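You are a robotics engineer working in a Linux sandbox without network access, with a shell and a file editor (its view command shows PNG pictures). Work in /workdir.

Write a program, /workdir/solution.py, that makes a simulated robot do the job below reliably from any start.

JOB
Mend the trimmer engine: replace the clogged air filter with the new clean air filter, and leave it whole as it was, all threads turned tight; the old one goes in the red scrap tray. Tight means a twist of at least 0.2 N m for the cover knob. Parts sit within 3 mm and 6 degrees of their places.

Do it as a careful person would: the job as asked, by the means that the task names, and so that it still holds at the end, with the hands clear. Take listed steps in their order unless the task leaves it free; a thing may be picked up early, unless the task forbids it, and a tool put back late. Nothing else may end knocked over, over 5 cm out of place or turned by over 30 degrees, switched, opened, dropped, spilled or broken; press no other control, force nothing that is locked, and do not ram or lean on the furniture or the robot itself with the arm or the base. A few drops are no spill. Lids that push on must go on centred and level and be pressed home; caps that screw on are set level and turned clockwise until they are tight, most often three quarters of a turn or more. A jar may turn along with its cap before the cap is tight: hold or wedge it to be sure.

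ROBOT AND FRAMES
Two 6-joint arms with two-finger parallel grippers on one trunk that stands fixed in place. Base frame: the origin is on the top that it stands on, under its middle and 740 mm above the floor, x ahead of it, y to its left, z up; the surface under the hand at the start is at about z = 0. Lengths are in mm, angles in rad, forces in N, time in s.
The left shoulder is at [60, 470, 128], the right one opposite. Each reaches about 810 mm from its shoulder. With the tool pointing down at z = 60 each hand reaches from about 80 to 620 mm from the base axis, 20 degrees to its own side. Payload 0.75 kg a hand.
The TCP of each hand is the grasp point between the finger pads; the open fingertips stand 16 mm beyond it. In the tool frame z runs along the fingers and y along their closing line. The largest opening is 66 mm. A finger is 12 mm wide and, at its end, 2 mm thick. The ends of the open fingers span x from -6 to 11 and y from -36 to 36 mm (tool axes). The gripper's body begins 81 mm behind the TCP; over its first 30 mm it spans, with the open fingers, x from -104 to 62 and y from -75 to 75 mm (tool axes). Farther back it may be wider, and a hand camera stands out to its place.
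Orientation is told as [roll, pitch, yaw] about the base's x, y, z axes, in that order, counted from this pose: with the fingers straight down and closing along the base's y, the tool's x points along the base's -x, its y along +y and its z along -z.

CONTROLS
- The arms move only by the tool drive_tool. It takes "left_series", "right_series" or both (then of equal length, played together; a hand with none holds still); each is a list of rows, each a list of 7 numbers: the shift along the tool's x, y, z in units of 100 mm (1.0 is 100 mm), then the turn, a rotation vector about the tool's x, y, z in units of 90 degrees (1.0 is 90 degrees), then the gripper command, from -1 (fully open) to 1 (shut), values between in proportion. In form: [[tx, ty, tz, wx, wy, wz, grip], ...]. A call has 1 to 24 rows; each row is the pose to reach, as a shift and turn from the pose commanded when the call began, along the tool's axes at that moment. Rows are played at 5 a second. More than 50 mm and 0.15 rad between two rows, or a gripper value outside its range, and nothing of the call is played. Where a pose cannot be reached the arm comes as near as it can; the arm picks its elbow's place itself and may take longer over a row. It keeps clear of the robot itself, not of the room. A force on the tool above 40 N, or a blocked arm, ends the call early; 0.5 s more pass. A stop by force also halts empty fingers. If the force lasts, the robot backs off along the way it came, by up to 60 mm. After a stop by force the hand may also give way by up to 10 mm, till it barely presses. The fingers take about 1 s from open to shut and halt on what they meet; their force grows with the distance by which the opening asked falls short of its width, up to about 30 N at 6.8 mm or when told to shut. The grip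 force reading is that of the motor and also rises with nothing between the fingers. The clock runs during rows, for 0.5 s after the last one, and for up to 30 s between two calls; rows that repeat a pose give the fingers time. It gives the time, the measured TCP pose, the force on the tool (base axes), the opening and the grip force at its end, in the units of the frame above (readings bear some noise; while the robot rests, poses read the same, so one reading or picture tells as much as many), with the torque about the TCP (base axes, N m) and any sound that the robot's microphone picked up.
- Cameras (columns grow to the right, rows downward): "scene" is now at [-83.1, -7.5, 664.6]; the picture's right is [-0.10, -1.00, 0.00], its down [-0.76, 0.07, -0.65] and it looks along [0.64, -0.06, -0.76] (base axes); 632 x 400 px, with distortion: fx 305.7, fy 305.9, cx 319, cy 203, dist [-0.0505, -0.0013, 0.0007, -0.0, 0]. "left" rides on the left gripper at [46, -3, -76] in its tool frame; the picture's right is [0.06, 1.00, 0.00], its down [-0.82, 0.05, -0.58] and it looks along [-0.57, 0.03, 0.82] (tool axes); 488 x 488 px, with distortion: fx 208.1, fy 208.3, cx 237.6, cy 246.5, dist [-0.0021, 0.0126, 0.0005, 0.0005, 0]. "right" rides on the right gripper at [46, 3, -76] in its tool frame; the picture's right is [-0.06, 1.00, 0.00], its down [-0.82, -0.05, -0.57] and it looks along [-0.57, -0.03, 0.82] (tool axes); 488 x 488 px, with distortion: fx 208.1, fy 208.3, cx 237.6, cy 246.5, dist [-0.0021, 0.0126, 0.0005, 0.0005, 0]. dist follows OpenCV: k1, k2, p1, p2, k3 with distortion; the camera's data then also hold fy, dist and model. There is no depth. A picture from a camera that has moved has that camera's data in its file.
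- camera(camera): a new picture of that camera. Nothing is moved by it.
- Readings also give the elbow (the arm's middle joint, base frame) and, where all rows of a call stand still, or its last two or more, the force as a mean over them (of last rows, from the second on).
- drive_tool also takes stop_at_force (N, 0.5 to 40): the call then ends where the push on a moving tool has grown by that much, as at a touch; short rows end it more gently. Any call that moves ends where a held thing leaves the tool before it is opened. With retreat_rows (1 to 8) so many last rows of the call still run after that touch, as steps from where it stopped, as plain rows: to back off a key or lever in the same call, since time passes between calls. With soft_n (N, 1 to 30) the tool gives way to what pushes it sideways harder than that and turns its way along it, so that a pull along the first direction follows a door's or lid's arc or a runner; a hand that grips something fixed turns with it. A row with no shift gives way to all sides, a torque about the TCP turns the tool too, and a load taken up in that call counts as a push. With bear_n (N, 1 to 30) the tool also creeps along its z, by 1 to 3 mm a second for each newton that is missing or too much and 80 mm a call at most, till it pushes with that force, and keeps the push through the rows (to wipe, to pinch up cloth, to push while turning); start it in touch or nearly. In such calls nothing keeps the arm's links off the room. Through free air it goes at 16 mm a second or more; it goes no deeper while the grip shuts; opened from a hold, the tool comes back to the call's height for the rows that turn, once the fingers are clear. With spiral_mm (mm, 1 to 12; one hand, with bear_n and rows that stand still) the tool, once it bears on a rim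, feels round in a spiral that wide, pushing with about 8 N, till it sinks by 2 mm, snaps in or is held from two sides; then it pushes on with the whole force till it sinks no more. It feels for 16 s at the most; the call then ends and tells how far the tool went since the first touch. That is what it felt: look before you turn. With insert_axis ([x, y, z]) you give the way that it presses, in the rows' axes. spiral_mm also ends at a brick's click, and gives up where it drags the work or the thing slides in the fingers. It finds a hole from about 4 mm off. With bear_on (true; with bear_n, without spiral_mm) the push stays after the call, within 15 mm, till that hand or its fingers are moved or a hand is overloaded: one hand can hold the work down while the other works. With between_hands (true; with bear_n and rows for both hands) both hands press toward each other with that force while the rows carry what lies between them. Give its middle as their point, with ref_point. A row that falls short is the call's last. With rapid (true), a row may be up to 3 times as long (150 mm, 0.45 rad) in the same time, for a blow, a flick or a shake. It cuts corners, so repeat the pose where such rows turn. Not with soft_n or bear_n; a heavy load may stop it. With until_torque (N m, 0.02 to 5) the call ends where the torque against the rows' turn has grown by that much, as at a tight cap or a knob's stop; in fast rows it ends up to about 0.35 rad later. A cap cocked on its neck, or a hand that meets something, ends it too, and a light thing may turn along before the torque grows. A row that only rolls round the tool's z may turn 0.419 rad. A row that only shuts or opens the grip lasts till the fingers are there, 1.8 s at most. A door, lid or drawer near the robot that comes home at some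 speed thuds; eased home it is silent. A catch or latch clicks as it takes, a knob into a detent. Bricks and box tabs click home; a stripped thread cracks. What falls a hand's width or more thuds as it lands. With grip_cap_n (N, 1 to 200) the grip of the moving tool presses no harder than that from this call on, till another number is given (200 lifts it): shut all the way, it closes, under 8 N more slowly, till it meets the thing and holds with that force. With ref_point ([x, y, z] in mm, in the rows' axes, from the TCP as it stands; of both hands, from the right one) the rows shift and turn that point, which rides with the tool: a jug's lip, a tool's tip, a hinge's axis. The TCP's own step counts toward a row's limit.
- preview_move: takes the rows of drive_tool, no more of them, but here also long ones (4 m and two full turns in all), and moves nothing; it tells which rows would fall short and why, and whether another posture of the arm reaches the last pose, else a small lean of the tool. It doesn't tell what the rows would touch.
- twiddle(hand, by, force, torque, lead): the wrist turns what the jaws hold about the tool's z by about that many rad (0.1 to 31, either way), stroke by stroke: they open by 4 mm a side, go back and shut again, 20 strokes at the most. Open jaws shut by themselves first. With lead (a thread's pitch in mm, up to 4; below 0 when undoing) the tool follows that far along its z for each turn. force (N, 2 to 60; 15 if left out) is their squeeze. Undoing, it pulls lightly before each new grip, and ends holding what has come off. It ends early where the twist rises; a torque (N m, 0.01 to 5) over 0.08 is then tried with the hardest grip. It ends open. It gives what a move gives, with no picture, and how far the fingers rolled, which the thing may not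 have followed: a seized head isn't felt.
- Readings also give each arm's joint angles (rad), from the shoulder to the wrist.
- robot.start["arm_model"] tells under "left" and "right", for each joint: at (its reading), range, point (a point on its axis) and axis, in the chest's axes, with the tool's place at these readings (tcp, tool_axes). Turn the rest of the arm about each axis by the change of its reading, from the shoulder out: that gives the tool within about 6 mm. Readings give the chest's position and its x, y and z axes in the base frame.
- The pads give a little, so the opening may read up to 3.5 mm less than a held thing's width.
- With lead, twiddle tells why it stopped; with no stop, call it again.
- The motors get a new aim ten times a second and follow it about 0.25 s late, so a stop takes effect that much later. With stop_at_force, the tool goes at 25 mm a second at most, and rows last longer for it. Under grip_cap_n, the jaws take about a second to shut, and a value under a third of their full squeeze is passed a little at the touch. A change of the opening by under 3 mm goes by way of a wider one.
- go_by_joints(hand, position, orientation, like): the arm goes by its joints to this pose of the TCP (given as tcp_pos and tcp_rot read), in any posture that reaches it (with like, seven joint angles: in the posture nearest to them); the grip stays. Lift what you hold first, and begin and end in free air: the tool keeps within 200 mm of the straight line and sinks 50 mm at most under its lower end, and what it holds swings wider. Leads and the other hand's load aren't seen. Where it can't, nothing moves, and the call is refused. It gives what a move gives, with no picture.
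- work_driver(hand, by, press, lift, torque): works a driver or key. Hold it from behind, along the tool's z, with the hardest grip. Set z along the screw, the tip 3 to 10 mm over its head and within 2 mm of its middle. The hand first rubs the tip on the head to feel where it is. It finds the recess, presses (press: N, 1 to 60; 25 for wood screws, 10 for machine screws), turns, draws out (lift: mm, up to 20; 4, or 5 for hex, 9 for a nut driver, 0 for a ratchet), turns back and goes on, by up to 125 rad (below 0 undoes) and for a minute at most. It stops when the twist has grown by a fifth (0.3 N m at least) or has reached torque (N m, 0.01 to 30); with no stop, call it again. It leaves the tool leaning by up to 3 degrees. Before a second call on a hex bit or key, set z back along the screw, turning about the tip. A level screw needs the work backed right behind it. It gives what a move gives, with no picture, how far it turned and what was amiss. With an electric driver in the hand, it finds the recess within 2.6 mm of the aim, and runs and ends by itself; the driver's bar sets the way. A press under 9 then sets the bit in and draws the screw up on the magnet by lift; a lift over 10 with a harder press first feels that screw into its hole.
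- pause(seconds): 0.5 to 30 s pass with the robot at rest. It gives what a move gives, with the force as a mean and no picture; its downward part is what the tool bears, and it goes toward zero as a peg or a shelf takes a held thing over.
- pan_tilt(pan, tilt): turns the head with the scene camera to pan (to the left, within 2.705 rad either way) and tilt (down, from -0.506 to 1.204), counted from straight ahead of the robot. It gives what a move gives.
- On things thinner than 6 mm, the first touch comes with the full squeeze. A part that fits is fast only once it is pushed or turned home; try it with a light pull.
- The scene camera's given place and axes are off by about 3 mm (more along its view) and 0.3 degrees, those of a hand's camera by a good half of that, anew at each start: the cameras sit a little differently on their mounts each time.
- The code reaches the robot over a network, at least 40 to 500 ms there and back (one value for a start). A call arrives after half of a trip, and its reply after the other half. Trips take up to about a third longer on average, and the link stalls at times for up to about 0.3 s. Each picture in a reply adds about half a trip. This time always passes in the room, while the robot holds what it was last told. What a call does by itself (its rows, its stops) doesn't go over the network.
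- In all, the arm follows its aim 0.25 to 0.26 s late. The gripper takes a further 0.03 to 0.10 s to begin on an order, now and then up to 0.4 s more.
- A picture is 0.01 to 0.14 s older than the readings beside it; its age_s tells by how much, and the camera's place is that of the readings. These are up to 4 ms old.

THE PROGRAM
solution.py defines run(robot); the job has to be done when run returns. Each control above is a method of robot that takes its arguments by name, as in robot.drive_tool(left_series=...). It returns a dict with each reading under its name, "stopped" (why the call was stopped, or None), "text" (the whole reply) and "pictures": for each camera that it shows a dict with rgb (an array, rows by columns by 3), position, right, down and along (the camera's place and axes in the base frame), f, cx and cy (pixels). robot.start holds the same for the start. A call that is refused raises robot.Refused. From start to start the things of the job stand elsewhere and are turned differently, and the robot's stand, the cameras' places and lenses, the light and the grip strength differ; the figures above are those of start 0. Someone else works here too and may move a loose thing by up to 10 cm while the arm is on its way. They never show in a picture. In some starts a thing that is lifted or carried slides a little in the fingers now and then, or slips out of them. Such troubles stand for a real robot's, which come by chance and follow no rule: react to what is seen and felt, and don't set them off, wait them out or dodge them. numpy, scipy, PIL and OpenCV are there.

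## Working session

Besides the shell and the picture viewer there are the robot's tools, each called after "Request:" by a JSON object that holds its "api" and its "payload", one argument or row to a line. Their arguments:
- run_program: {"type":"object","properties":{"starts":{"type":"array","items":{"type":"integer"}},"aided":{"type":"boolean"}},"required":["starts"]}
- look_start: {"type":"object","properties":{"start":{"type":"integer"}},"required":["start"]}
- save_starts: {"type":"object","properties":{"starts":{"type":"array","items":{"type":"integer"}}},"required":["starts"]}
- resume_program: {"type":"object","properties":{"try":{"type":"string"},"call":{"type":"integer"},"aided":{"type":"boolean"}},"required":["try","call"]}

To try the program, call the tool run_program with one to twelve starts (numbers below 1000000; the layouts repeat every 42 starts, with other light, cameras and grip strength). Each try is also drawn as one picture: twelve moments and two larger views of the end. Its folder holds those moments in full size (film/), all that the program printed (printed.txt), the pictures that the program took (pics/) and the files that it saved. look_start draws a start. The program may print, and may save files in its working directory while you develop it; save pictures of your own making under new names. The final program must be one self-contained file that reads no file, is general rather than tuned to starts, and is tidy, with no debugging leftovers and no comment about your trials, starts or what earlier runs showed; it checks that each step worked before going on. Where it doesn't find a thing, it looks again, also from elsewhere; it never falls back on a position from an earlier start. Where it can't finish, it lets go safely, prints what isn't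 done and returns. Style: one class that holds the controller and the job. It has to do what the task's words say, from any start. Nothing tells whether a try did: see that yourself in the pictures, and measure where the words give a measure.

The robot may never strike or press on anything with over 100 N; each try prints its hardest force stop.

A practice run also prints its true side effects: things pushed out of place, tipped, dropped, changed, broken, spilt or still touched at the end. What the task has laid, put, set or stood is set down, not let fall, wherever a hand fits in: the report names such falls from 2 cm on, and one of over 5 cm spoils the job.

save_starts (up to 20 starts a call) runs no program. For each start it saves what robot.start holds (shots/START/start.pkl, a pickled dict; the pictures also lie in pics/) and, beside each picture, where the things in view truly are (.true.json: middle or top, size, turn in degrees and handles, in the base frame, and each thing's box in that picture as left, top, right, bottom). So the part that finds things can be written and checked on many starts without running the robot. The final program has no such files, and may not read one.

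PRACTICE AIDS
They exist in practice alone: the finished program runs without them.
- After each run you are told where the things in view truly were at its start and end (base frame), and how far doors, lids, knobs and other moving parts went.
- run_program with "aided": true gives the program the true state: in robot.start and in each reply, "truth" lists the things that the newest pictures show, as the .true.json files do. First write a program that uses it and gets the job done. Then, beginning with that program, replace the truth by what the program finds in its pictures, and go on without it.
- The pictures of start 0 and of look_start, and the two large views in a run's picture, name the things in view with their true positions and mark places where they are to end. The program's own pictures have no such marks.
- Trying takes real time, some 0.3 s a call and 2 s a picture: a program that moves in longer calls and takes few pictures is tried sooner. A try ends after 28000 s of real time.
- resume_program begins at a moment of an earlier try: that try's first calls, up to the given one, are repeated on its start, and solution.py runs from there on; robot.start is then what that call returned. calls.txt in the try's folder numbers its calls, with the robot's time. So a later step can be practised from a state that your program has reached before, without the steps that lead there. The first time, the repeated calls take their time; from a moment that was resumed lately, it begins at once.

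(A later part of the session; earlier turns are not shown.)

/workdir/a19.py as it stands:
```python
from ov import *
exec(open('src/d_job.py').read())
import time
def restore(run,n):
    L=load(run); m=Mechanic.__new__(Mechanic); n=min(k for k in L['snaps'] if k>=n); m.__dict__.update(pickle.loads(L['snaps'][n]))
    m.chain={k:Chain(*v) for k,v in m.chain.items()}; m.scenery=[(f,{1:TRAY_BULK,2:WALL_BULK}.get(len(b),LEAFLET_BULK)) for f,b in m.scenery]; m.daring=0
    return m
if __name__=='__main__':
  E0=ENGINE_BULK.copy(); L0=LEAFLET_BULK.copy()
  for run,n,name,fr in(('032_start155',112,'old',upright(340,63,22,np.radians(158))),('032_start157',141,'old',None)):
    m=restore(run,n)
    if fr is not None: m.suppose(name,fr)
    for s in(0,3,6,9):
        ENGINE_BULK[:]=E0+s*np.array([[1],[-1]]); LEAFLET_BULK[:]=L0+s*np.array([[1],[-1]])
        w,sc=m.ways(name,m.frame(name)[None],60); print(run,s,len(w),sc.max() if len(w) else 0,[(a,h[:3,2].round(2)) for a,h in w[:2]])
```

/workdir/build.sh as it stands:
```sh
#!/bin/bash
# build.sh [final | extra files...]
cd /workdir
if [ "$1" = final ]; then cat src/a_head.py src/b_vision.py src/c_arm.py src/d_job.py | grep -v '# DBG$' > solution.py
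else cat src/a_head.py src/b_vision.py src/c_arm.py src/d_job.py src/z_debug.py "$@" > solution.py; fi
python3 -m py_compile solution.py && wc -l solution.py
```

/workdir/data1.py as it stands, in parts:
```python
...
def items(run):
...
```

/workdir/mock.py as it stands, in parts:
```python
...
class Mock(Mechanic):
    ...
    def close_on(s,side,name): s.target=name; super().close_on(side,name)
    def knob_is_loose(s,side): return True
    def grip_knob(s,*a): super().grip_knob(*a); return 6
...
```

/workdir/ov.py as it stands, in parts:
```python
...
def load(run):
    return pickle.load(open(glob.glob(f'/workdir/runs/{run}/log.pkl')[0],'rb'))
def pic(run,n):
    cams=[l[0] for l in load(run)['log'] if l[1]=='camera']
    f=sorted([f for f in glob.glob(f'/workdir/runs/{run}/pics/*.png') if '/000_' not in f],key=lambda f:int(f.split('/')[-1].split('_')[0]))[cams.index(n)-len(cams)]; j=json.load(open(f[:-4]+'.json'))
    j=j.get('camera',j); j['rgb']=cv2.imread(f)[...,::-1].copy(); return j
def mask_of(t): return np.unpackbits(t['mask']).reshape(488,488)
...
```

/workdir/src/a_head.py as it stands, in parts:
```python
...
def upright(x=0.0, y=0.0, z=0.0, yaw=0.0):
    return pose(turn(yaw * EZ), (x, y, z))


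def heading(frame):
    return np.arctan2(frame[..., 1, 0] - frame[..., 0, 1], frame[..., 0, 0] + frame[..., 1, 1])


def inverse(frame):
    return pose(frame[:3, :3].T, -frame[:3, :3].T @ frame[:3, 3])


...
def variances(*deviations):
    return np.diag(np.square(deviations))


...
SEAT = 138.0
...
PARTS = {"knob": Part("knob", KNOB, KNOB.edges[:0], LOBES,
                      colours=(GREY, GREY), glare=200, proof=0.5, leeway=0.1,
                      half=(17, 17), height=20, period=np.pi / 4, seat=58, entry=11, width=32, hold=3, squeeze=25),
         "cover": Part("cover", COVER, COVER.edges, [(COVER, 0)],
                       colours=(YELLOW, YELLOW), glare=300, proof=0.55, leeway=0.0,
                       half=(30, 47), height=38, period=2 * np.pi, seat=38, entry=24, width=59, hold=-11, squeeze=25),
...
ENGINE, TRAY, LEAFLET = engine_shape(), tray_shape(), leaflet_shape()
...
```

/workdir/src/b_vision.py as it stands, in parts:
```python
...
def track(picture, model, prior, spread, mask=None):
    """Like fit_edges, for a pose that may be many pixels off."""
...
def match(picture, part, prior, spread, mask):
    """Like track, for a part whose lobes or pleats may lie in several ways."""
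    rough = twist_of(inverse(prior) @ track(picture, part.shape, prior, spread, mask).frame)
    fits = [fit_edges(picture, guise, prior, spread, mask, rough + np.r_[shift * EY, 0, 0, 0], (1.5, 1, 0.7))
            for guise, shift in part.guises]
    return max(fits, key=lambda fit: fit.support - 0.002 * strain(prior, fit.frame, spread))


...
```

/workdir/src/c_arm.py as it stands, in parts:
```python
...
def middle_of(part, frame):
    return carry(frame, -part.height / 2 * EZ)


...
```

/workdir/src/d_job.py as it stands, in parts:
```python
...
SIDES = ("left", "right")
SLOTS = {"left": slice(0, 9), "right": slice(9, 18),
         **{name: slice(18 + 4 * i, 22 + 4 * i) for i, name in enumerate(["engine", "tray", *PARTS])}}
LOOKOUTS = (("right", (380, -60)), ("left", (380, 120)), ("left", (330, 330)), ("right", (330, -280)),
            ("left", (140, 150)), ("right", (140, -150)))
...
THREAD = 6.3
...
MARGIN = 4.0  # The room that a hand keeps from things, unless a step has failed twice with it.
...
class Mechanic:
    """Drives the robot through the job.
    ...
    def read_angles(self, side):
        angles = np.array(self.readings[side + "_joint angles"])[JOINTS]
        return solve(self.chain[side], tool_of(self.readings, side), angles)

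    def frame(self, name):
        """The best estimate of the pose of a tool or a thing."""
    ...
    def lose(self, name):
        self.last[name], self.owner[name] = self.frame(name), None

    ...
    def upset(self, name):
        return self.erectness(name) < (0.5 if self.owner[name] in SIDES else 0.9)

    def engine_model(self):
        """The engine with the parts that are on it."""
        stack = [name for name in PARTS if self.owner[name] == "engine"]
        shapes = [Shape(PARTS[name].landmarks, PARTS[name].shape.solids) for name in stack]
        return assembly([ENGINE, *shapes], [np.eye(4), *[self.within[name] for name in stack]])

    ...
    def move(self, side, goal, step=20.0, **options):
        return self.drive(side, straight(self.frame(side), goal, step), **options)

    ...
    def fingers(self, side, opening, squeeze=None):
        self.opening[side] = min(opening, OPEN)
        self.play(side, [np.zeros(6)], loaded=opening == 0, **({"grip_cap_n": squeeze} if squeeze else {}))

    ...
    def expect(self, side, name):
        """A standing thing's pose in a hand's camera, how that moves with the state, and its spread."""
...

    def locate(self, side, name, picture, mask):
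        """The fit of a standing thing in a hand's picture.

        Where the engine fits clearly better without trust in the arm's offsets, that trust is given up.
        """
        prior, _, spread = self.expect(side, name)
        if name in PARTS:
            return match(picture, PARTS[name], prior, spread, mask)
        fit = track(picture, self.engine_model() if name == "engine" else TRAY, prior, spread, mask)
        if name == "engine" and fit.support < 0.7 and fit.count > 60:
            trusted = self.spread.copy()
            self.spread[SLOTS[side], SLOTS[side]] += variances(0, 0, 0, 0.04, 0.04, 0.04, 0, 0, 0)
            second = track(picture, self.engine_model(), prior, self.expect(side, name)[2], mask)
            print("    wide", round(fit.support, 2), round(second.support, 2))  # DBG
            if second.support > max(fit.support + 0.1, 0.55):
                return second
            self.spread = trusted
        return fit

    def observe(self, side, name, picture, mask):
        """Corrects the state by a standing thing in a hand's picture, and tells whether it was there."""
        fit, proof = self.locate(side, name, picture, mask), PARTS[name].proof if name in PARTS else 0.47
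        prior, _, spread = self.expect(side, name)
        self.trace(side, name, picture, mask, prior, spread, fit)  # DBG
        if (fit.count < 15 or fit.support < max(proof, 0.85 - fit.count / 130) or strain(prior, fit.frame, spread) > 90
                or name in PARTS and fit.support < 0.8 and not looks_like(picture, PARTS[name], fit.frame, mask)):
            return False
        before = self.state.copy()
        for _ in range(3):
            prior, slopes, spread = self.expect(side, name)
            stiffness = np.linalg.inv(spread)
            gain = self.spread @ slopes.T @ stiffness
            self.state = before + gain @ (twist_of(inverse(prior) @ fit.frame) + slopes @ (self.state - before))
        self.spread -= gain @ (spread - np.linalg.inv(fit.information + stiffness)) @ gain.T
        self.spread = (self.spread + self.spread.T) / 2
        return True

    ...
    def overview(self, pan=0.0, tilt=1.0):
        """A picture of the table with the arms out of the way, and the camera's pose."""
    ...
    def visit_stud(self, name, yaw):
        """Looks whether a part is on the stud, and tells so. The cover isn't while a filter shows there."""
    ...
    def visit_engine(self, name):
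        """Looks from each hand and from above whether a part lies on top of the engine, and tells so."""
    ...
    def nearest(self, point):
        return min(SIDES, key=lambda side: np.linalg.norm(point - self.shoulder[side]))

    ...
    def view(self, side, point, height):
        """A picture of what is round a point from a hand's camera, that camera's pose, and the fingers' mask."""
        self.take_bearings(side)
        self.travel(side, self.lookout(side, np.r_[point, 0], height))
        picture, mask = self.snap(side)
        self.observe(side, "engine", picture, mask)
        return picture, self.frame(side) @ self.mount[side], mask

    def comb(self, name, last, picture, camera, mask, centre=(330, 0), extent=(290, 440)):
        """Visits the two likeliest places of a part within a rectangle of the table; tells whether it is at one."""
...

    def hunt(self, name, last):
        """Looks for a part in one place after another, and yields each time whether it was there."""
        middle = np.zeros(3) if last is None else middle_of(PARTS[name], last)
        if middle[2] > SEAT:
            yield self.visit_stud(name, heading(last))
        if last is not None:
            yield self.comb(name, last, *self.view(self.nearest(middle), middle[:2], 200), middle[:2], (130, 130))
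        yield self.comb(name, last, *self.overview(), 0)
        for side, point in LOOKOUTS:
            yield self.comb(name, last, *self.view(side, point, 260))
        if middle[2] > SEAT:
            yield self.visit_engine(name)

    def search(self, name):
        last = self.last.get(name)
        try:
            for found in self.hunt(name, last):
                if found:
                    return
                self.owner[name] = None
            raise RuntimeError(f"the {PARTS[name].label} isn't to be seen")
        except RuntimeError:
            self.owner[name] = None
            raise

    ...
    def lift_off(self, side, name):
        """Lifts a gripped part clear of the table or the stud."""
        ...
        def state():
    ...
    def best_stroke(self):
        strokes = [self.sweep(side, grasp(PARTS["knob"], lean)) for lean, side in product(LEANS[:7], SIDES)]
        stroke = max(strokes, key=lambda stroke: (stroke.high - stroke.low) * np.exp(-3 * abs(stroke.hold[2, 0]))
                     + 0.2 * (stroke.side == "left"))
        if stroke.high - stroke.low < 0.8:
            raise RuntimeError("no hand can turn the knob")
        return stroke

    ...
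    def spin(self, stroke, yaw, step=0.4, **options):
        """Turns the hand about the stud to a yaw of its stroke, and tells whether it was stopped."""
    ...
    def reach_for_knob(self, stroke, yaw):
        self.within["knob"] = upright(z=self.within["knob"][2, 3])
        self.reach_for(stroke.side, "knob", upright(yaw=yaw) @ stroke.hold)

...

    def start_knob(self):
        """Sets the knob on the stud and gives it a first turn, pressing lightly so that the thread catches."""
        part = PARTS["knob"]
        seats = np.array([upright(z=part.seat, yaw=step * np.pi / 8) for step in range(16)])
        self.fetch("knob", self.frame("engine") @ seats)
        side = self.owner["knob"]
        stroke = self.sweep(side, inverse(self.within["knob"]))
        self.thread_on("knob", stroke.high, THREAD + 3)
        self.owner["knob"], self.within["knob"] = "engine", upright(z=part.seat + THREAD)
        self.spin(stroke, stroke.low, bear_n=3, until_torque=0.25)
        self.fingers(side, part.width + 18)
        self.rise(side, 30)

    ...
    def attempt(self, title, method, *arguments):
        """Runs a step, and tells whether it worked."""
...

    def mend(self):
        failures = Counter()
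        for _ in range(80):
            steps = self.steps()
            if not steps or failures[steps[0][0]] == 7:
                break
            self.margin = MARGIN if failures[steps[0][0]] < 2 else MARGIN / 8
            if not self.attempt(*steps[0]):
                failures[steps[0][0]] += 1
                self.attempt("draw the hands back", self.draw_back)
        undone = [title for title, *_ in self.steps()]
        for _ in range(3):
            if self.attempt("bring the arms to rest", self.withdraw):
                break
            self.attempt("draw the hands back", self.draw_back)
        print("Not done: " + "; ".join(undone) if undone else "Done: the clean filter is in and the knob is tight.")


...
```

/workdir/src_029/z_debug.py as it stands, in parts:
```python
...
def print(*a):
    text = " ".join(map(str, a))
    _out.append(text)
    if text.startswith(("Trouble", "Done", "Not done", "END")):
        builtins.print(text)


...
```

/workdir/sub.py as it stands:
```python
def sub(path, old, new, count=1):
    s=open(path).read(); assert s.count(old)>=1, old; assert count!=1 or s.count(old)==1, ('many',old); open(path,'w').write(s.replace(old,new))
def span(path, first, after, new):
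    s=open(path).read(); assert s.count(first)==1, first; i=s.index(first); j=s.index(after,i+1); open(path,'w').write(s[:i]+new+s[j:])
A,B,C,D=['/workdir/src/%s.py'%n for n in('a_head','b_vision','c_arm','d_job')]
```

```bash
cd /workdir && cat > a21.py <<'E'
import glob,re,numpy as np
rows=[]
for f in sorted(glob.glob('runs/0[23]*/debug.txt')):
    if int(f[5:8])<24: continue
    L=open(f).read().split('\n'); h=None
    for i,l in enumerate(L):
        if l.startswith('STEP lay the knob'): break
        m=re.search(r'= knob \[ *(\S+) +(\S+) +([^\s\]]+) *\]',l)
        if m: h=float(m[3])
        m=re.match(r'\s+s\d+ t\d+ spin (\d\S+) F \[\S+, \S+, (\S+)\]',l)
        if m and i+1<len(L) and L[i+1].startswith('    d'):
            ds=[];j=i+1
            while L[j].startswith('    d') and len(ds)<2:
                q=re.search(r'err \[ *(\S+) +(\S+) +([^\s\]]+) *\].*F \[\S+, \S+, (\S+)\] w (\S+)',L[j]); ds.append((float(q[3]),float(q[4]))); j+=1
            off=L[j].startswith('[lift_off')
            rows.append((off,h+float(m[1])/6.283,float(m[2]),3.5+ds[0][0],ds[0][1],*( (7+ds[1][0],ds[1][1]) if len(ds)>1 else (np.nan,np.nan)),f[5:17]))
np.set_printoptions(precision=1,suppress=True,linewidth=200)
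for off in(True,False):
    R=[r for r in rows if r[0]==off]; A=np.array([r[1:-1] for r in R]); print('OFF' if off else 'ON',len(R),'h F0 up1 F1 up2 F2')
    for p in(0,2,10,50,90,98,100): print(p,np.nanpercentile(A,p,axis=0))
    if off:
        for r in sorted(R,key=lambda r:r[5])[:6]+sorted(R,key=lambda r:r[1])[:4]+sorted(R,key=lambda r:r[6])[:3]: print(np.array(r[1:-1]),r[-1])
    else:
        for r in sorted(R,key=lambda r:-r[3])[:8]+sorted(R,key=lambda r:-r[1])[:5]: print(np.array(r[1:-1]),r[-1])
E
python3 a21.py; grep -h " engine/ " runs/03[13]_*/debug.txt | awk '$6>=60{printf "%.1f\n",int($4*20)/20+0.001}' >/dev/null; grep -H " engine/ " runs/03[13]_*/debug.txt | grep -v start224 | awk '$7>=40 && $5<0.62{print substr($1,15,3),$2,$5,$7}' | tr '\n' ';' | cut -c1-1500
```

```text
OFF 96 h F0 up1 F1 up2 F2
0 [  5.1  -4.2   1.7 -17.3   4.1 -20.8]
2 [ 5.3 -1.1  1.9 -7.3  4.5 -6.9]
10 [ 5.6 -0.2  2.2 -5.9  5.5 -6. ]
50 [ 6.1  1.1  3.8 -4.7  7.4 -4.8]
90 [ 6.5  4.2  5.4 -3.5  8.9 -3.5]
98 [ 6.6  8.6  6.3 -1.1  9.9 -2.6]
100 [ 6.8  9.2  7.7  0.1 11.3 -1.3]
[  5.5   0.1   1.7 -17.3   4.1 -20.8] 033_start224
[ 6.  -0.2  3.9 -3.2  4.1 -5. ] 033_start225
[ 6.2  0.2  2.  -5.1  4.6 -6.2] 028_start133
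[ 6.2  1.1  4.1 -4.6  4.9 -3. ] 024_start92/
[ 5.8  2.9  3.6 -4.9  5.1 -3.5] 024_start87/
[ 6.  -0.3  1.9 -8.1  5.2 -6.9] 027_start139
[ 5.1  1.8  2.9 -4.8  6.4 -5.7] 024_start17/
[ 5.2 -3.2  3.9 -4.   5.4 -4.1] 024_start103
[ 5.3  1.5  5.4 -5.1  7.8 -4.8] 025_start114
[ 5.4  3.5  3.1 -3.3  6.  -5.6] 029_start150
[  5.5   0.1   1.7 -17.3   4.1 -20.8] 033_start224
[ 6.   3.   2.8 -6.4  8.1 -7.1] 025_start110
[ 6.  -0.3  1.9 -8.1  5.2 -6.9] 027_start139
ON 174 h F0 up1 F1 up2 F2
0 [  4.3  -4.1  -0.2 -21.9   nan   nan]
2 [  4.3  -1.6  -0.1 -20.2   nan   nan]
10 [  4.4  -0.6   0.  -18.1   nan   nan]
50 [  5.    0.9   0.1 -11.1   nan   nan]
90 [ 5.7  7.   0.3 -3.7  nan  nan]
98 [ 6.3  9.9  1.2 -0.9  nan  nan]
100 [ 8.5 12.4  1.5  0.9  nan  nan]
[ 5.9  8.9  1.5 -4.4  nan  nan] 028_start136
[ 6.3  9.   1.5 -6.1  nan  nan] 032_start159
[ 6.1  0.3  1.4 -5.8  nan  nan] 033_start232
[ 5.8  2.   1.2 -5.   nan  nan] 024_start95/
[ 6.1 -0.3  1.2  0.9  nan  nan] 032_start144
[ 6.2  7.5  1.2 -3.6  nan  nan] 033_start231
[ 6.3 -0.1  1.1 -1.4  nan  nan] 029_start151
[ 6.1  5.4  1.  -4.6  nan  nan] 028_start135
[  8.5   1.5  -0.  -11.    nan   nan] 032_start152
[ 6.3  0.3  0.5 -3.8  nan  nan] 027_start134
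[ 6.3  4.8  0.2 -0.3  nan  nan] 028_start132
[ 6.3 -0.1  1.1 -1.4  nan  nan] 029_start151
[ 6.3  9.   1.5 -6.1  nan  nan] 032_start159
213 p179 0.55 45;214 p92 0.61 86;217 p87 0.51 272;217 p132 0.57 73;217 p137 0.52 72;217 p196 0.58 73;217 p305 0.58 182;223 p124 0.57 53;234 p129 0.61 122;234 p131 0.61 121;
numpy/lib/_nanfunctions_impl.py:1617: RuntimeWarning: All-NaN slice encountered
  return fnb._ureduce(a,
```

```bash
cd /workdir && sed -n '/^def track/,/^def merit_of/p' src/b_vision.py && python3 - <<'E'
from sub import *
span(D,'    def knob_is_loose','    def start_knob','''    def knob_is_loose(self, side, pull):
        """Pulls lightly on the gripped knob, and tells whether it follows with less than this pull."""
        start = self.frame(side)
        for height in (3.5, 7):
            self.move(side, upright(z=height) @ start, 2, loaded=True)
            if self.frame(side)[2, 3] - start[2, 3] < 0.45 * height or self.readings[side + "_wrist_force"][2] < -pull:
                return False
        return True

    def undo_knob(self):
        """Unscrews the knob, and tries whether it is off once it has risen or turned by the length of its thread."""
        stroke, self.tight = self.best_stroke(), False
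        side, hold, low, high = stroke
        gain = (high - low) / (2 * np.pi)
        self.reach_for_knob(stroke, low)
        for turns in np.arange(gain, 12, gain):
            height = self.grip_knob(stroke, low) + gain
            self.spin(stroke, high)
            self.within["knob"][2, 3] += gain
            if max(height + 0.7, turns - 1) > THREAD and self.knob_is_loose(side, 11 if turns < THREAD + 3 else 18):
                self.within["knob"] = inverse(self.frame("engine")) @ self.frame(side) @ inverse(hold)
                return self.lift_off(side, "knob")
            self.fingers(side, PARTS["knob"].width + 18)
            self.spin(stroke, low)
        raise RuntimeError("the knob doesn't come off")

''')
span(D,'    def locate(','    def observe(','''    def locate(self, side, name, picture, mask):
        """The fit of a standing thing in a hand's picture.

        Where the engine fits clearly better without trust in the arm's offsets or its own place, that is given up.
        """
        prior, _, spread = self.expect(side, name)
        if name in PARTS:
            return match(picture, PARTS[name], prior, spread, mask)
        fit = track(picture, self.engine_model() if name == "engine" else TRAY, prior, spread, mask)
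        if name == "engine" and fit.support < 0.7 and fit.count > 60:
            trusted = self.spread
            for owner, doubts in ((side, (0, 0, 0, 0.04, 0.04, 0.04, 0, 0, 0)), (name, (12, 12, 0, 0.08))):
                self.spread = trusted.copy()
                self.spread[SLOTS[owner], SLOTS[owner]] += variances(*doubts)
                second = track(picture, self.engine_model(), prior, self.expect(side, name)[2], mask)
                print("    wide", owner, round(fit.support, 2), round(second.support, 2))  # DBG
                if second.support > max(fit.support + 0.1, 0.55):
                    fit, kept = second, self.spread
            self.spread = kept
        return fit

'''.replace("trusted = self.spread\n","trusted = kept = self.spread\n"))
span(D,'    def hunt(','    def search(','''    def hunt(self, name, last):
        """Looks for a part in one place after another, and yields each time whether it was there."""
        middle = np.zeros(3) if last is None else middle_of(PARTS[name], last)
        vacant = all(part.seat < PARTS[name].seat for other, part in PARTS.items() if self.owner[other] == "engine")
        if vacant and middle[2] > SEAT:
            yield self.visit_stud(name, heading(last))
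        if last is not None:
            yield self.comb(name, last, *self.view(self.nearest(middle), middle[:2], 200), middle[:2], (130, 130))
        yield self.comb(name, last, *self.overview(), 0)
        for side, point in LOOKOUTS:
            yield self.comb(name, last, *self.view(side, point, 260))
        if vacant:
            yield self.visit_stud(name, heading(self.frame("engine")))
        if middle[2] > SEAT:
            yield self.visit_engine(name)

''')
span(D,'    def mend(self):','        undone = [','''    def mistrust(self):
        """Has the engine, the trays and the parts that have fallen awry looked for again."""
        self.mapped = False
        for name, owner in self.owner.items():
            if owner == "perch" or owner == "table" and self.upset(name):
                self.lose(name)

    def mend(self):
        failures = Counter()
        for _ in range(80):
            steps = self.steps()
            if not steps or failures[steps[0][0]] == 7:
                break
            title = steps[0][0]
            self.margin = MARGIN if failures[title] < 2 else MARGIN / 8
            if not self.attempt(*steps[0]):
                failures[title] += 1
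                self.attempt("draw the hands back", self.draw_back)
                if failures[title] == 4:
                    self.mistrust()
''')
E
sed -i 's/def knob_is_loose(s,side): return True/def knob_is_loose(s,side,p): return True/' mock.py
cat > a22.py <<'E'
from a19 import *
run='033_start224'; m=restore(run,70); L=load(run); Mechanic.trace=lambda *a:None
class R: pass
for n in (73,75,77):
    r=[l[3] for l in L['log'] if l[0]<n and l[1]=='drive_tool'][-1]; m.readings=r
    for s in SIDES: m.angles[s]=m.read_angles(s)
    t=[t for t in L['traces'] if t['n']==n and t['name']=='engine'][0]
    print(n,m.observe('left','engine',pic(run,n),mask_of(t)),m.state[18:22])
E
python3 a22.py
```

```text
def track(picture, model, prior, spread, mask=None):
    """Like fit_edges, for a pose that may be many pixels off."""
    chance, root = np.random.default_rng(0), np.linalg.cholesky(spread)
    draws = 1.3 * chance.normal(size=(3000, 6))
    for blur, scatter in ((5, 0.5), (3, 0.3), (2, 0.15), (1.5, 0)):
        scores = agreement(picture, grain(picture, blur, mask), model, prior, draws @ root.T)
        draws = np.repeat(draws[np.argsort(0.002 * (draws ** 2).sum(1) - scores)[:50]], 40, 0)
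        draws += scatter * chance.normal(size=draws.shape)
    starts = [np.zeros(6), *draws[:1200:400] @ root.T]
    fits = [fit_edges(picture, model, prior, spread, mask, start) for start in starts]
    return max(fits, key=lambda fit: fit.support - 0.002 * strain(prior, fit.frame, spread))


def match(picture, part, prior, spread, mask):
    """Like track, for a part whose lobes or pleats may lie in several ways."""
    rough = twist_of(inverse(prior) @ track(picture, part.shape, prior, spread, mask).frame)
    fits = [fit_edges(picture, guise, prior, spread, mask, rough + np.r_[shift * EY, 0, 0, 0], (1.5, 1, 0.7))
            for guise, shift in part.guises]
    return max(fits, key=lambda fit: fit.support - 0.002 * strain(prior, fit.frame, spread))


def merit_of(fit, few=40):
    wide left 0.44 0.52
    wide engine 0.44 0.78
73 True [167.12  81.58 137.9   -1.63]
75 True [166.76  83.46 137.97  -1.62]
77 True [166.69  84.64 138.03  -1.63]
```

```bash
cd /workdir && ./build.sh && awk 'length>120' src/[a-d]_*.py | grep -v '# DBG$'; python3 mock.py 14 | cut -c1-150
```

```text
2124 solution.py
Done: the clean filter is in and the knob is tight.
14 l 0.00 5.3 kL>470,290 cL>490,190 oL>390,10(3s) oR>205,-291 nL0.34>162,57 cL>162,57 kL>162,57 t226 47 (22, 'left', 'knob', array([188.,  64., 232.])
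```

Request:
{"api": "run_program", "payload": {
  "starts": [236,237,238,239,240,241,242,243,244,245,246,266]
}}

```text
start 236: the program ran to its end; ended at 587 s after 303 calls; force stops 0; side effects: none; picture: runs/034_start236/film.png
truly, at the start (base frame, mm): trimmer engine middle [247.0, -39.0, 99.0], turned -102.0 degrees; clean air filter middle [280.0, 211.0, 15.0], turned -58.0 degrees; filter cover middle [260.0, 13.0, 157.0], turned -102.0 degrees; cover knob middle [260.0, 13.0, 186.0], turned -102.0 degrees; scrap tray top [199.0, -314.0, 4.0], turned -61.0 degrees; engine leaflet middle [489.0, -275.0, 133.0], turned -84.0 degrees; blue spares tray middle [279.0, 251.0, 6.0], turned -56.0 degrees; red scrap tray middle [199.0, -314.0, 6.0], turned -61.0 degrees
truly, at the end (base frame, mm): trimmer engine middle [251.0, -35.0, 99.0], turned -102.0 degrees; filter cover middle [264.0, 16.0, 157.0], turned -102.0 degrees; cover knob middle [264.0, 16.0, 186.0], turned 132.0 degrees; clogged air filter middle [200.0, -321.0, 15.0], turned 163.0 degrees; scrap tray top [199.0, -314.0, 4.0], turned -61.0 degrees; red scrap tray middle [199.0, -314.0, 6.0], turned -61.0 degrees; engine leaflet middle [489.0, -275.0, 133.0], turned -84.0 degrees; blue spares tray middle [279.0, 251.0, 6.0], turned -56.0 degrees; blue t-shirt middle [346.0, 646.0, 2.0], its own corners (two of the hem, then the upper outer ends) [[179.0, 415.0, 2.0], [512.0, 415.0, 2.0], [598.0, 761.0, 3.0], [93.0, 761.0, 3.0]], the middle of its top edge [346.0, 849.0, 2.0], 100% lying open
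Trouble when trying to fit the cover: the cover isn't where it was
Done: the clean filter is in and the knob is tight.
END t 586.6 calls 303 cpu 73

start 237: the program ran to its end; ended at 491 s after 288 calls; force stops 0; side effects: none; picture: runs/034_start237/film.png
truly, at the start (base frame, mm): trimmer engine middle [181.0, 54.0, 99.0], turned -72.0 degrees; clean air filter middle [256.0, 319.0, 15.0], turned -24.0 degrees; filter cover middle [167.0, 105.0, 157.0], turned -72.0 degrees; cover knob middle [167.0, 105.0, 186.0], turned -72.0 degrees; scrap tray top [200.0, -244.0, 4.0], turned -113.0 degrees; blue spares tray middle [275.0, 349.0, 6.0], turned -78.0 degrees; engine leaflet middle [484.0, -249.0, 133.0], turned -93.0 degrees; red scrap tray middle [200.0, -244.0, 6.0], turned -113.0 degrees
truly, at the end (base frame, mm): trimmer engine middle [181.0, 56.0, 99.0], turned -73.0 degrees; filter cover middle [168.0, 107.0, 157.0], turned -73.0 degrees; cover knob middle [167.0, 107.0, 186.0], turned 128.0 degrees; clogged air filter middle [199.0, -247.0, 15.0], turned 67.0 degrees; scrap tray top [201.0, -244.0, 4.0], turned -113.0 degrees; blue spares tray middle [275.0, 349.0, 6.0], turned -78.0 degrees; red scrap tray middle [201.0, -244.0, 6.0], turned -113.0 degrees; engine leaflet middle [484.0, -249.0, 133.0], turned -93.0 degrees; blue t-shirt middle [346.0, 746.0, 2.0], its own corners (two of the hem, then the upper outer ends) [[179.0, 515.0, 2.0], [512.0, 515.0, 2.0], [598.0, 861.0, 3.0], [94.0, 861.0, 3.0]], the middle of its top edge [346.0, 949.0, 2.0], 100% lying open
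Trouble when trying to fit the clean filter: the clean filter isn't where it was
Done: the clean filter is in and the knob is tight.
END t 491.1 calls 288 cpu 69

start 238: the program ran to its end; ended at 482 s after 275 calls; force stops 0; side effects: none; picture: runs/034_start238/film.png
truly, at the start (base frame, mm): trimmer engine middle [236.0, 81.0, 99.0], turned -85.0 degrees; clean air filter middle [347.0, 336.0, 15.0], turned -71.0 degrees; filter cover middle [233.0, 134.0, 157.0], turned -85.0 degrees; cover knob middle [233.0, 134.0, 186.0], turned -85.0 degrees; scrap tray top [206.0, -181.0, 4.0], turned -86.0 degrees; blue spares tray middle [347.0, 336.0, 6.0], turned -71.0 degrees; engine leaflet middle [529.0, -224.0, 133.0], turned -91.0 degrees; red scrap tray middle [206.0, -181.0, 6.0], turned -86.0 degrees
truly, at the end (base frame, mm): trimmer engine middle [237.0, 84.0, 99.0], turned -83.0 degrees; filter cover middle [232.0, 137.0, 157.0], turned -83.0 degrees; cover knob middle [232.0, 137.0, 186.0], turned 162.0 degrees; clogged air filter middle [204.0, -180.0, 15.0], turned -131.0 degrees; scrap tray top [206.0, -181.0, 4.0], turned -86.0 degrees; blue spares tray middle [347.0, 336.0, 6.0], turned -71.0 degrees; engine leaflet middle [529.0, -224.0, 133.0], turned -91.0 degrees; red scrap tray middle [206.0, -181.0, 6.0], turned -86.0 degrees; blue t-shirt middle [346.0, 746.0, 2.0], its own corners (two of the hem, then the upper outer ends) [[179.0, 515.0, 2.0], [512.0, 515.0, 2.0], [598.0, 861.0, 3.0], [94.0, 861.0, 3.0]], the middle of its top edge [346.0, 949.0, 2.0], 100% lying open
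Done: the clean filter is in and the knob is tight.
END t 482.4 calls 275 cpu 54

start 239: the program ran to its end; ended at 629 s after 311 calls; force stops 0; side effects: none; picture: runs/034_start239/film.png
truly, at the start (base frame, mm): trimmer engine middle [199.0, 57.0, 99.0], turned -102.0 degrees; clean air filter middle [349.0, 286.0, 15.0], turned -126.0 degrees; filter cover middle [212.0, 108.0, 157.0], turned -102.0 degrees; cover knob middle [212.0, 108.0, 186.0], turned -102.0 degrees; scrap tray top [272.0, -299.0, 4.0], turned -83.0 degrees; blue spares tray middle [326.0, 312.0, 6.0], turned -82.0 degrees; engine leaflet middle [518.0, -328.0, 133.0], turned -94.0 degrees; red scrap tray middle [272.0, -299.0, 6.0], turned -83.0 degrees
truly, at the end (base frame, mm): trimmer engine middle [203.0, 61.0, 99.0], turned -102.0 degrees; filter cover middle [215.0, 113.0, 157.0], turned -102.0 degrees; cover knob middle [215.0, 112.0, 186.0], turned 123.0 degrees; clogged air filter middle [272.0, -305.0, 15.0], turned 7.0 degrees; scrap tray top [272.0, -298.0, 4.0], turned -83.0 degrees; blue spares tray middle [326.0, 312.0, 6.0], turned -82.0 degrees; red scrap tray middle [272.0, -298.0, 6.0], turned -83.0 degrees; engine leaflet middle [518.0, -328.0, 133.0], turned -94.0 degrees; blue t-shirt middle [346.0, 696.0, 2.0], its own corners (two of the hem, then the upper outer ends) [[179.0, 465.0, 2.0], [512.0, 465.0, 2.0], [598.0, 811.0, 3.0], [94.0, 811.0, 3.0]], the middle of its top edge [346.0, 899.0, 2.0], 100% lying open
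Trouble when trying to put the clogged filter in the red tray: the clogged filter has left the fingers
Done: the clean filter is in and the knob is tight.
END t 628.4 calls 311 cpu 71

start 240: the program ran to its end; ended at 518 s after 296 calls; force stops 0; side effects: none; picture: runs/034_start240/film.png
truly, at the start (base frame, mm): trimmer engine middle [211.0, 48.0, 99.0], turned -133.0 degrees; clean air filter middle [251.0, 363.0, 15.0], turned 100.0 degrees; filter cover middle [248.0, 86.0, 157.0], turned -133.0 degrees; cover knob middle [248.0, 86.0, 186.0], turned -133.0 degrees; scrap tray top [274.0, -265.0, 4.0], turned -97.0 degrees; blue spares tray middle [270.0, 338.0, 6.0], turned -73.0 degrees; red scrap tray middle [274.0, -265.0, 6.0], turned -97.0 degrees; engine leaflet middle [566.0, -286.0, 133.0], turned -95.0 degrees
truly, at the end (base frame, mm): trimmer engine middle [213.0, 52.0, 99.0], turned -132.0 degrees; filter cover middle [249.0, 91.0, 157.0], turned -132.0 degrees; cover knob middle [249.0, 90.0, 186.0], turned 46.0 degrees; clogged air filter middle [275.0, -270.0, 15.0], turned 83.0 degrees; scrap tray top [274.0, -265.0, 4.0], turned -97.0 degrees; blue spares tray middle [270.0, 338.0, 6.0], turned -73.0 degrees; red scrap tray middle [274.0, -265.0, 6.0], turned -97.0 degrees; engine leaflet middle [566.0, -286.0, 133.0], turned -95.0 degrees; blue t-shirt middle [396.0, 696.0, 2.0], its own corners (two of the hem, then the upper outer ends) [[229.0, 465.0, 2.0], [562.0, 465.0, 2.0], [648.0, 811.0, 3.0], [144.0, 811.0, 3.0]], the middle of its top edge [396.0, 899.0, 2.0], 100% lying open
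Done: the clean filter is in and the knob is tight.
END t 517.9 calls 296 cpu 62

start 241: the program ran to its end; ended at 523 s after 345 calls; force stops 0; side effects: none; picture: runs/034_start241/film.png
truly, at the start (base frame, mm): trimmer engine middle [202.0, -35.0, 99.0], turned -56.0 degrees; clean air filter middle [393.0, -71.0, 11.0], turned 176.0 degrees; filter cover middle [174.0, 10.0, 157.0], turned -56.0 degrees; cover knob middle [174.0, 10.0, 186.0], turned -56.0 degrees; scrap tray top [266.0, -345.0, 4.0], turned -114.0 degrees; red scrap tray middle [266.0, -345.0, 6.0], turned -114.0 degrees; engine leaflet middle [541.0, -366.0, 133.0], turned -97.0 degrees; blue t-shirt middle [396.0, 646.0, 2.0], its own corners (two of the hem, then the upper outer ends) [[229.0, 415.0, 2.0], [562.0, 415.0, 2.0], [648.0, 761.0, 3.0], [143.0, 761.0, 3.0]], the middle of its top edge [396.0, 849.0, 2.0], 100% lying open; blue spares tray middle [285.0, 263.0, 6.0], turned -75.0 degrees
truly, at the end (base frame, mm): trimmer engine middle [202.0, -34.0, 99.0], turned -57.0 degrees; filter cover middle [175.0, 12.0, 157.0], turned -57.0 degrees; cover knob middle [175.0, 11.0, 186.0], turned 168.0 degrees; clogged air filter middle [259.0, -352.0, 15.0], turned -68.0 degrees; scrap tray top [266.0, -345.0, 4.0], turned -114.0 degrees; red scrap tray middle [266.0, -345.0, 6.0], turned -114.0 degrees; blue spares tray middle [285.0, 263.0, 6.0], turned -75.0 degrees; engine leaflet middle [541.0, -366.0, 133.0], turned -97.0 degrees; blue t-shirt middle [396.0, 646.0, 2.0], its own corners (two of the hem, then the upper outer ends) [[229.0, 415.0, 2.0], [562.0, 415.0, 2.0], [648.0, 761.0, 3.0], [143.0, 761.0, 3.0]], the middle of its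 top edge [396.0, 849.0, 2.0], 100% lying open
Done: the clean filter is in and the knob is tight.
END t 522.5 calls 345 cpu 63

start 242: the program ran to its end; ended at 546 s after 336 calls; force stops 0; side effects: none; picture: runs/034_start242/film.png
truly, at the start (base frame, mm): trimmer engine middle [219.0, 37.0, 99.0], turned -49.0 degrees; clean air filter middle [333.0, 274.0, 15.0], turned 82.0 degrees; filter cover middle [186.0, 79.0, 157.0], turned -49.0 degrees; cover knob middle [186.0, 79.0, 186.0], turned -49.0 degrees; scrap tray top [317.0, -220.0, 4.0], turned -104.0 degrees; blue spares tray middle [323.0, 296.0, 6.0], turned -103.0 degrees; red scrap tray middle [317.0, -220.0, 6.0], turned -104.0 degrees; engine leaflet middle [556.0, -248.0, 133.0], turned -90.0 degrees
truly, at the end (base frame, mm): trimmer engine middle [219.0, 37.0, 99.0], turned -49.0 degrees; filter cover middle [186.0, 79.0, 157.0], turned -49.0 degrees; cover knob middle [186.0, 78.0, 186.0], turned -177.0 degrees; clogged air filter middle [317.0, -224.0, 15.0], turned -59.0 degrees; scrap tray top [317.0, -220.0, 4.0], turned -104.0 degrees; blue spares tray middle [323.0, 296.0, 6.0], turned -103.0 degrees; red scrap tray middle [317.0, -220.0, 6.0], turned -104.0 degrees; engine leaflet middle [556.0, -248.0, 133.0], turned -90.0 degrees; blue t-shirt middle [396.0, 696.0, 2.0], its own corners (two of the hem, then the upper outer ends) [[229.0, 465.0, 2.0], [562.0, 465.0, 2.0], [648.0, 811.0, 3.0], [144.0, 811.0, 3.0]], the middle of its top edge [396.0, 899.0, 2.0], 100% lying open
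Trouble when trying to start the knob on its thread: the knob isn't where it was
Trouble when trying to start the knob on its thread: the knob isn't where it was
Trouble when trying to start the knob on its thread: the knob isn't where it was
Trouble when trying to start the knob on its thread: the knob isn't where it was
Done: the clean filter is in and the knob is tight.
END t 546.0 calls 336 cpu 92

start 243: the program ran to its end; ended at 541 s after 296 calls; force stops 0; side effects: none; picture: runs/034_start243/film.png
truly, at the start (base frame, mm): trimmer engine middle [270.0, -7.0, 99.0], turned -63.0 degrees; clean air filter middle [250.0, 271.0, 15.0], turned 128.0 degrees; filter cover middle [248.0, 41.0, 157.0], turned -63.0 degrees; cover knob middle [248.0, 41.0, 186.0], turned -63.0 degrees; scrap tray top [260.0, -269.0, 4.0], turned -100.0 degrees; blue spares tray middle [245.0, 300.0, 6.0], turned -106.0 degrees; red scrap tray middle [260.0, -269.0, 6.0], turned -100.0 degrees; engine leaflet middle [477.0, -390.0, 133.0], turned -89.0 degrees
truly, at the end (base frame, mm): trimmer engine middle [270.0, -7.0, 99.0], turned -63.0 degrees; filter cover middle [248.0, 41.0, 157.0], turned -63.0 degrees; cover knob middle [248.0, 42.0, 186.0], turned 167.0 degrees; clogged air filter middle [259.0, -275.0, 15.0], turned -100.0 degrees; scrap tray top [260.0, -269.0, 4.0], turned -100.0 degrees; engine leaflet middle [477.0, -390.0, 133.0], turned -89.0 degrees; blue spares tray middle [245.0, 300.0, 6.0], turned -106.0 degrees; red scrap tray middle [260.0, -269.0, 6.0], turned -100.0 degrees; blue t-shirt middle [346.0, 646.0, 2.0], its own corners (two of the hem, then the upper outer ends) [[179.0, 415.0, 2.0], [512.0, 415.0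, 2.0], [598.0, 761.0, 3.0], [94.0, 761.0, 3.0]], the middle of its top edge [346.0, 849.0, 2.0], 100% lying open
Trouble when trying to fit the cover: the cover has left the fingers
Done: the clean filter is in and the knob is tight.
END t 540.6 calls 296 cpu 64

start 244: the program ran to its end; ended at 538 s after 322 calls; force stops 0; side effects: none; picture: runs/034_start244/film.png
truly, at the start (base frame, mm): trimmer engine middle [263.0, -13.0, 99.0], turned -115.0 degrees; clean air filter middle [257.0, 303.0, 15.0], turned -148.0 degrees; filter cover middle [287.0, 35.0, 157.0], turned -115.0 degrees; cover knob middle [287.0, 35.0, 186.0], turned -115.0 degrees; scrap tray top [276.0, -344.0, 4.0], turned -109.0 degrees; blue spares tray middle [237.0, 288.0, 6.0], turned -126.0 degrees; engine leaflet middle [509.0, -288.0, 133.0], turned -87.0 degrees; red scrap tray middle [276.0, -344.0, 6.0], turned -109.0 degrees
truly, at the end (base frame, mm): trimmer engine middle [266.0, -9.0, 99.0], turned -116.0 degrees; filter cover middle [291.0, 37.0, 157.0], turned -116.0 degrees; cover knob middle [291.0, 37.0, 186.0], turned 100.0 degrees; clogged air filter middle [271.0, -350.0, 15.0], turned 71.0 degrees; scrap tray top [276.0, -344.0, 4.0], turned -109.0 degrees; red scrap tray middle [276.0, -344.0, 6.0], turned -109.0 degrees; blue spares tray middle [237.0, 288.0, 6.0], turned -126.0 degrees; engine leaflet middle [509.0, -288.0, 133.0], turned -87.0 degrees; blue t-shirt middle [346.0, 646.0, 2.0], its own corners (two of the hem, then the upper outer ends) [[179.0, 415.0, 2.0], [512.0, 415.0, 2.0], [598.0, 761.0, 3.0], [93.0, 761.0, 3.0]], the middle of its top edge [346.0, 849.0, 2.0], 100% lying open
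Done: the clean filter is in and the knob is tight.
END t 538.1 calls 322 cpu 70

start 245: the program ran to its end; ended at 1073 s after 522 calls; force stops 0; side effects: none; picture: runs/034_start245/film.png
truly, at the start (base frame, mm): trimmer engine middle [319.0, -42.0, 99.0], turned -141.0 degrees; clean air filter middle [388.0, 213.0, 15.0], turned -40.0 degrees; filter cover middle [362.0, -11.0, 157.0], turned -141.0 degrees; cover knob middle [362.0, -11.0, 186.0], turned -141.0 degrees; scrap tray top [278.0, -359.0, 4.0], turned -74.0 degrees; blue t-shirt middle [396.0, 596.0, 2.0], its own corners (two of the hem, then the upper outer ends) [[229.0, 365.0, 2.0], [562.0, 365.0, 2.0], [648.0, 711.0, 3.0], [143.0, 711.0, 3.0]], the middle of its top edge [396.0, 799.0, 2.0], 100% lying open; red scrap tray middle [278.0, -359.0, 6.0], turned -74.0 degrees; engine leaflet middle [543.0, -420.0, 133.0], turned -96.0 degrees; blue spares tray middle [368.0, 214.0, 6.0], turned -58.0 degrees
truly, at the end (base frame, mm): trimmer engine middle [320.0, -42.0, 99.0], turned -142.0 degrees; filter cover middle [363.0, -10.0, 157.0], turned -141.0 degrees; cover knob middle [362.0, -10.0, 186.0], turned -50.0 degrees; clogged air filter middle [276.0, -361.0, 15.0], turned 16.0 degrees; scrap tray top [278.0, -359.0, 4.0], turned -74.0 degrees; red scrap tray middle [278.0, -359.0, 6.0], turned -74.0 degrees; engine leaflet middle [543.0, -420.0, 133.0], turned -96.0 degrees; blue t-shirt middle [396.0, 596.0, 2.0], its own corners (two of the hem, then the upper outer ends) [[229.0, 365.0, 2.0], [562.0, 365.0, 2.0], [648.0, 711.0, 3.0], [143.0, 711.0, 3.0]], the middle of its top edge [396.0, 799.0, 2.0], 100% lying open; blue spares tray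 middle [368.0, 214.0, 6.0], turned -58.0 degrees
Done: the clean filter is in and the knob is tight.
END t 1073.1 calls 522 cpu 88

start 246: the program ran to its end; ended at 463 s after 275 calls; force stops 0; side effects: none; picture: runs/034_start246/film.png
truly, at the start (base frame, mm): trimmer engine middle [328.0, 17.0, 99.0], turned -69.0 degrees; clean air filter middle [166.0, 42.0, 11.0], turned 176.0 degrees; filter cover middle [310.0, 67.0, 157.0], turned -69.0 degrees; cover knob middle [310.0, 67.0, 186.0], turned -69.0 degrees; scrap tray top [282.0, -298.0, 4.0], turned -82.0 degrees; blue spares tray middle [320.0, 278.0, 6.0], turned -63.0 degrees; red scrap tray middle [282.0, -298.0, 6.0], turned -82.0 degrees; engine leaflet middle [510.0, -379.0, 133.0], turned -89.0 degrees
truly, at the end (base frame, mm): trimmer engine middle [328.0, 18.0, 99.0], turned -68.0 degrees; filter cover middle [310.0, 69.0, 157.0], turned -68.0 degrees; cover knob middle [310.0, 68.0, 186.0], turned 168.0 degrees; clogged air filter middle [268.0, -297.0, 15.0], turned 9.0 degrees; scrap tray top [282.0, -298.0, 4.0], turned -82.0 degrees; red scrap tray middle [282.0, -298.0, 6.0], turned -82.0 degrees; blue spares tray middle [320.0, 278.0, 6.0], turned -63.0 degrees; engine leaflet middle [510.0, -379.0, 133.0], turned -89.0 degrees; blue t-shirt middle [346.0, 646.0, 2.0], its own corners (two of the hem, then the upper outer ends) [[179.0, 415.0, 2.0], [512.0, 415.0, 2.0], [598.0, 761.0, 3.0], [93.0, 761.0, 3.0]], the middle of its top edge [346.0, 849.0, 2.0], 100% lying open
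Done: the clean filter is in and the knob is tight.
END t 462.5 calls 275 cpu 57

start 266: the program ran to its end; ended at 724 s after 420 calls; force stops 0; side effects: none; picture: runs/034_start266/film.png
truly, at the start (base frame, mm): trimmer engine middle [157.0, 5.0, 99.0], turned -93.0 degrees; clean air filter middle [318.0, 88.0, 11.0], turned 52.0 degrees; filter cover middle [162.0, 58.0, 157.0], turned -93.0 degrees; cover knob middle [162.0, 58.0, 186.0], turned -93.0 degrees; scrap tray top [205.0, -291.0, 4.0], turned -72.0 degrees; blue spares tray middle [330.0, 244.0, 6.0], turned -79.0 degrees; red scrap tray middle [205.0, -291.0, 6.0], turned -72.0 degrees; engine leaflet middle [512.0, -353.0, 133.0], turned -96.0 degrees
truly, at the end (base frame, mm): trimmer engine middle [159.0, 9.0, 99.0], turned -92.0 degrees; filter cover middle [163.0, 62.0, 157.0], turned -92.0 degrees; cover knob middle [163.0, 62.0, 186.0], turned 88.0 degrees; clogged air filter middle [201.0, -295.0, 15.0], turned -117.0 degrees; scrap tray top [205.0, -291.0, 4.0], turned -72.0 degrees; red scrap tray middle [205.0, -291.0, 6.0], turned -72.0 degrees; engine leaflet middle [512.0, -353.0, 133.0], turned -96.0 degrees; blue spares tray middle [330.0, 244.0, 6.0], turned -79.0 degrees; blue t-shirt middle [346.0, 646.0, 2.0], its own corners (two of the hem, then the upper outer ends) [[179.0, 415.0, 2.0], [512.0, 415.0, 2.0], [598.0, 761.0, 3.0], [93.0, 761.0, 3.0]], the middle of its top edge [346.0, 849.0, 2.0], 100% lying open
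Trouble when trying to put the clogged filter in the red tray: the clogged filter has left the fingers
Trouble when trying to put the clogged filter in the red tray: the clogged filter has left the fingers
Trouble when trying to put the clogged filter in the red tray: the fingers didn't close on the clogged filter
Trouble when trying to put the clogged filter in the red tray: the clogged filter has left the fingers
Trouble when trying to fit the clean filter: the clean filter has left the fingers
Trouble when trying to fit the clean filter: the clean filter has left the fingers
Done: the clean filter is in and the knob is tight.
END t 723.8 calls 420 cpu 125
```

```bash
cd /workdir; ls; ls runs | tail -15; wc -l src/*.py
```

```text
EP.pkl
EP2.pkl
EP3.pkl
EV3.pkl
V.pkl
V2.pkl
V3.pkl
V3b.pkl
V4.pkl
V5.pkl
__pycache__
a15.py
a16.py
a17.py
a18.py
a19.py
a20.py
a21.py
a22.py
an1.py
an10.py
an11.py
an12.py
an13.py
an14.py
an2.py
an3.py
an4.py
an5.py
an6.py
an7.py
an8.py
an9.py
b1.py
b2.py
ba0.py
ba1.py
ba2.py
base.py
build.sh
bun.py
ct.py
ct2.py
data0.py
data1.py
dd.py
dev.py
em.py
em2.py
em3.py
em4.py
em5.py
em6.py
em7.py
em8.py
exp1.py
exp2.py
exp3.py
exp4.py
f1.py
f2.py
final_026.py
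fing.py
fing2.py
fing3.py
k1.py
k2.py
k3.py
k4.py
k5.py
kd.py
kin.py
mc.py
mock.py
mock2.py
mock3.py
model0.py
model1.py
model2.py
mont.py
o0
o1
ov.py
par.pkl
par2.pkl
pics
poses0.pkl
res.py
runs
shots
sl.pkl
sl.py
sl2.py
sl3.py
solution.py
src
src_017
src_018
src_020
src_024
src_025
src_029
start0
sub.py
t1.py
t10.py
t2.py
t3.py
t4.py
t5.py
t6.py
t7.py
t8.py
t9.py
tab.py
tr.py
v
vent.py
vis0.py
vis1.py
vis2.py
vt.py
wall.py
wall2.py
zoom.py
zz.py
033_start233
033_start234
033_start235
034_start236
034_start237
034_start238
034_start239
034_start240
034_start241
034_start242
034_start243
034_start244
034_start245
034_start246
034_start266
   324 src/a_head.py
   363 src/b_vision.py
   208 src/c_arm.py
  1094 src/d_job.py
     3 src/r.py
    25 src/x1.py
    59 src/x2.py
    64 src/x3.py
    16 src/x4.py
   135 src/z_debug.py
  2291 total
```

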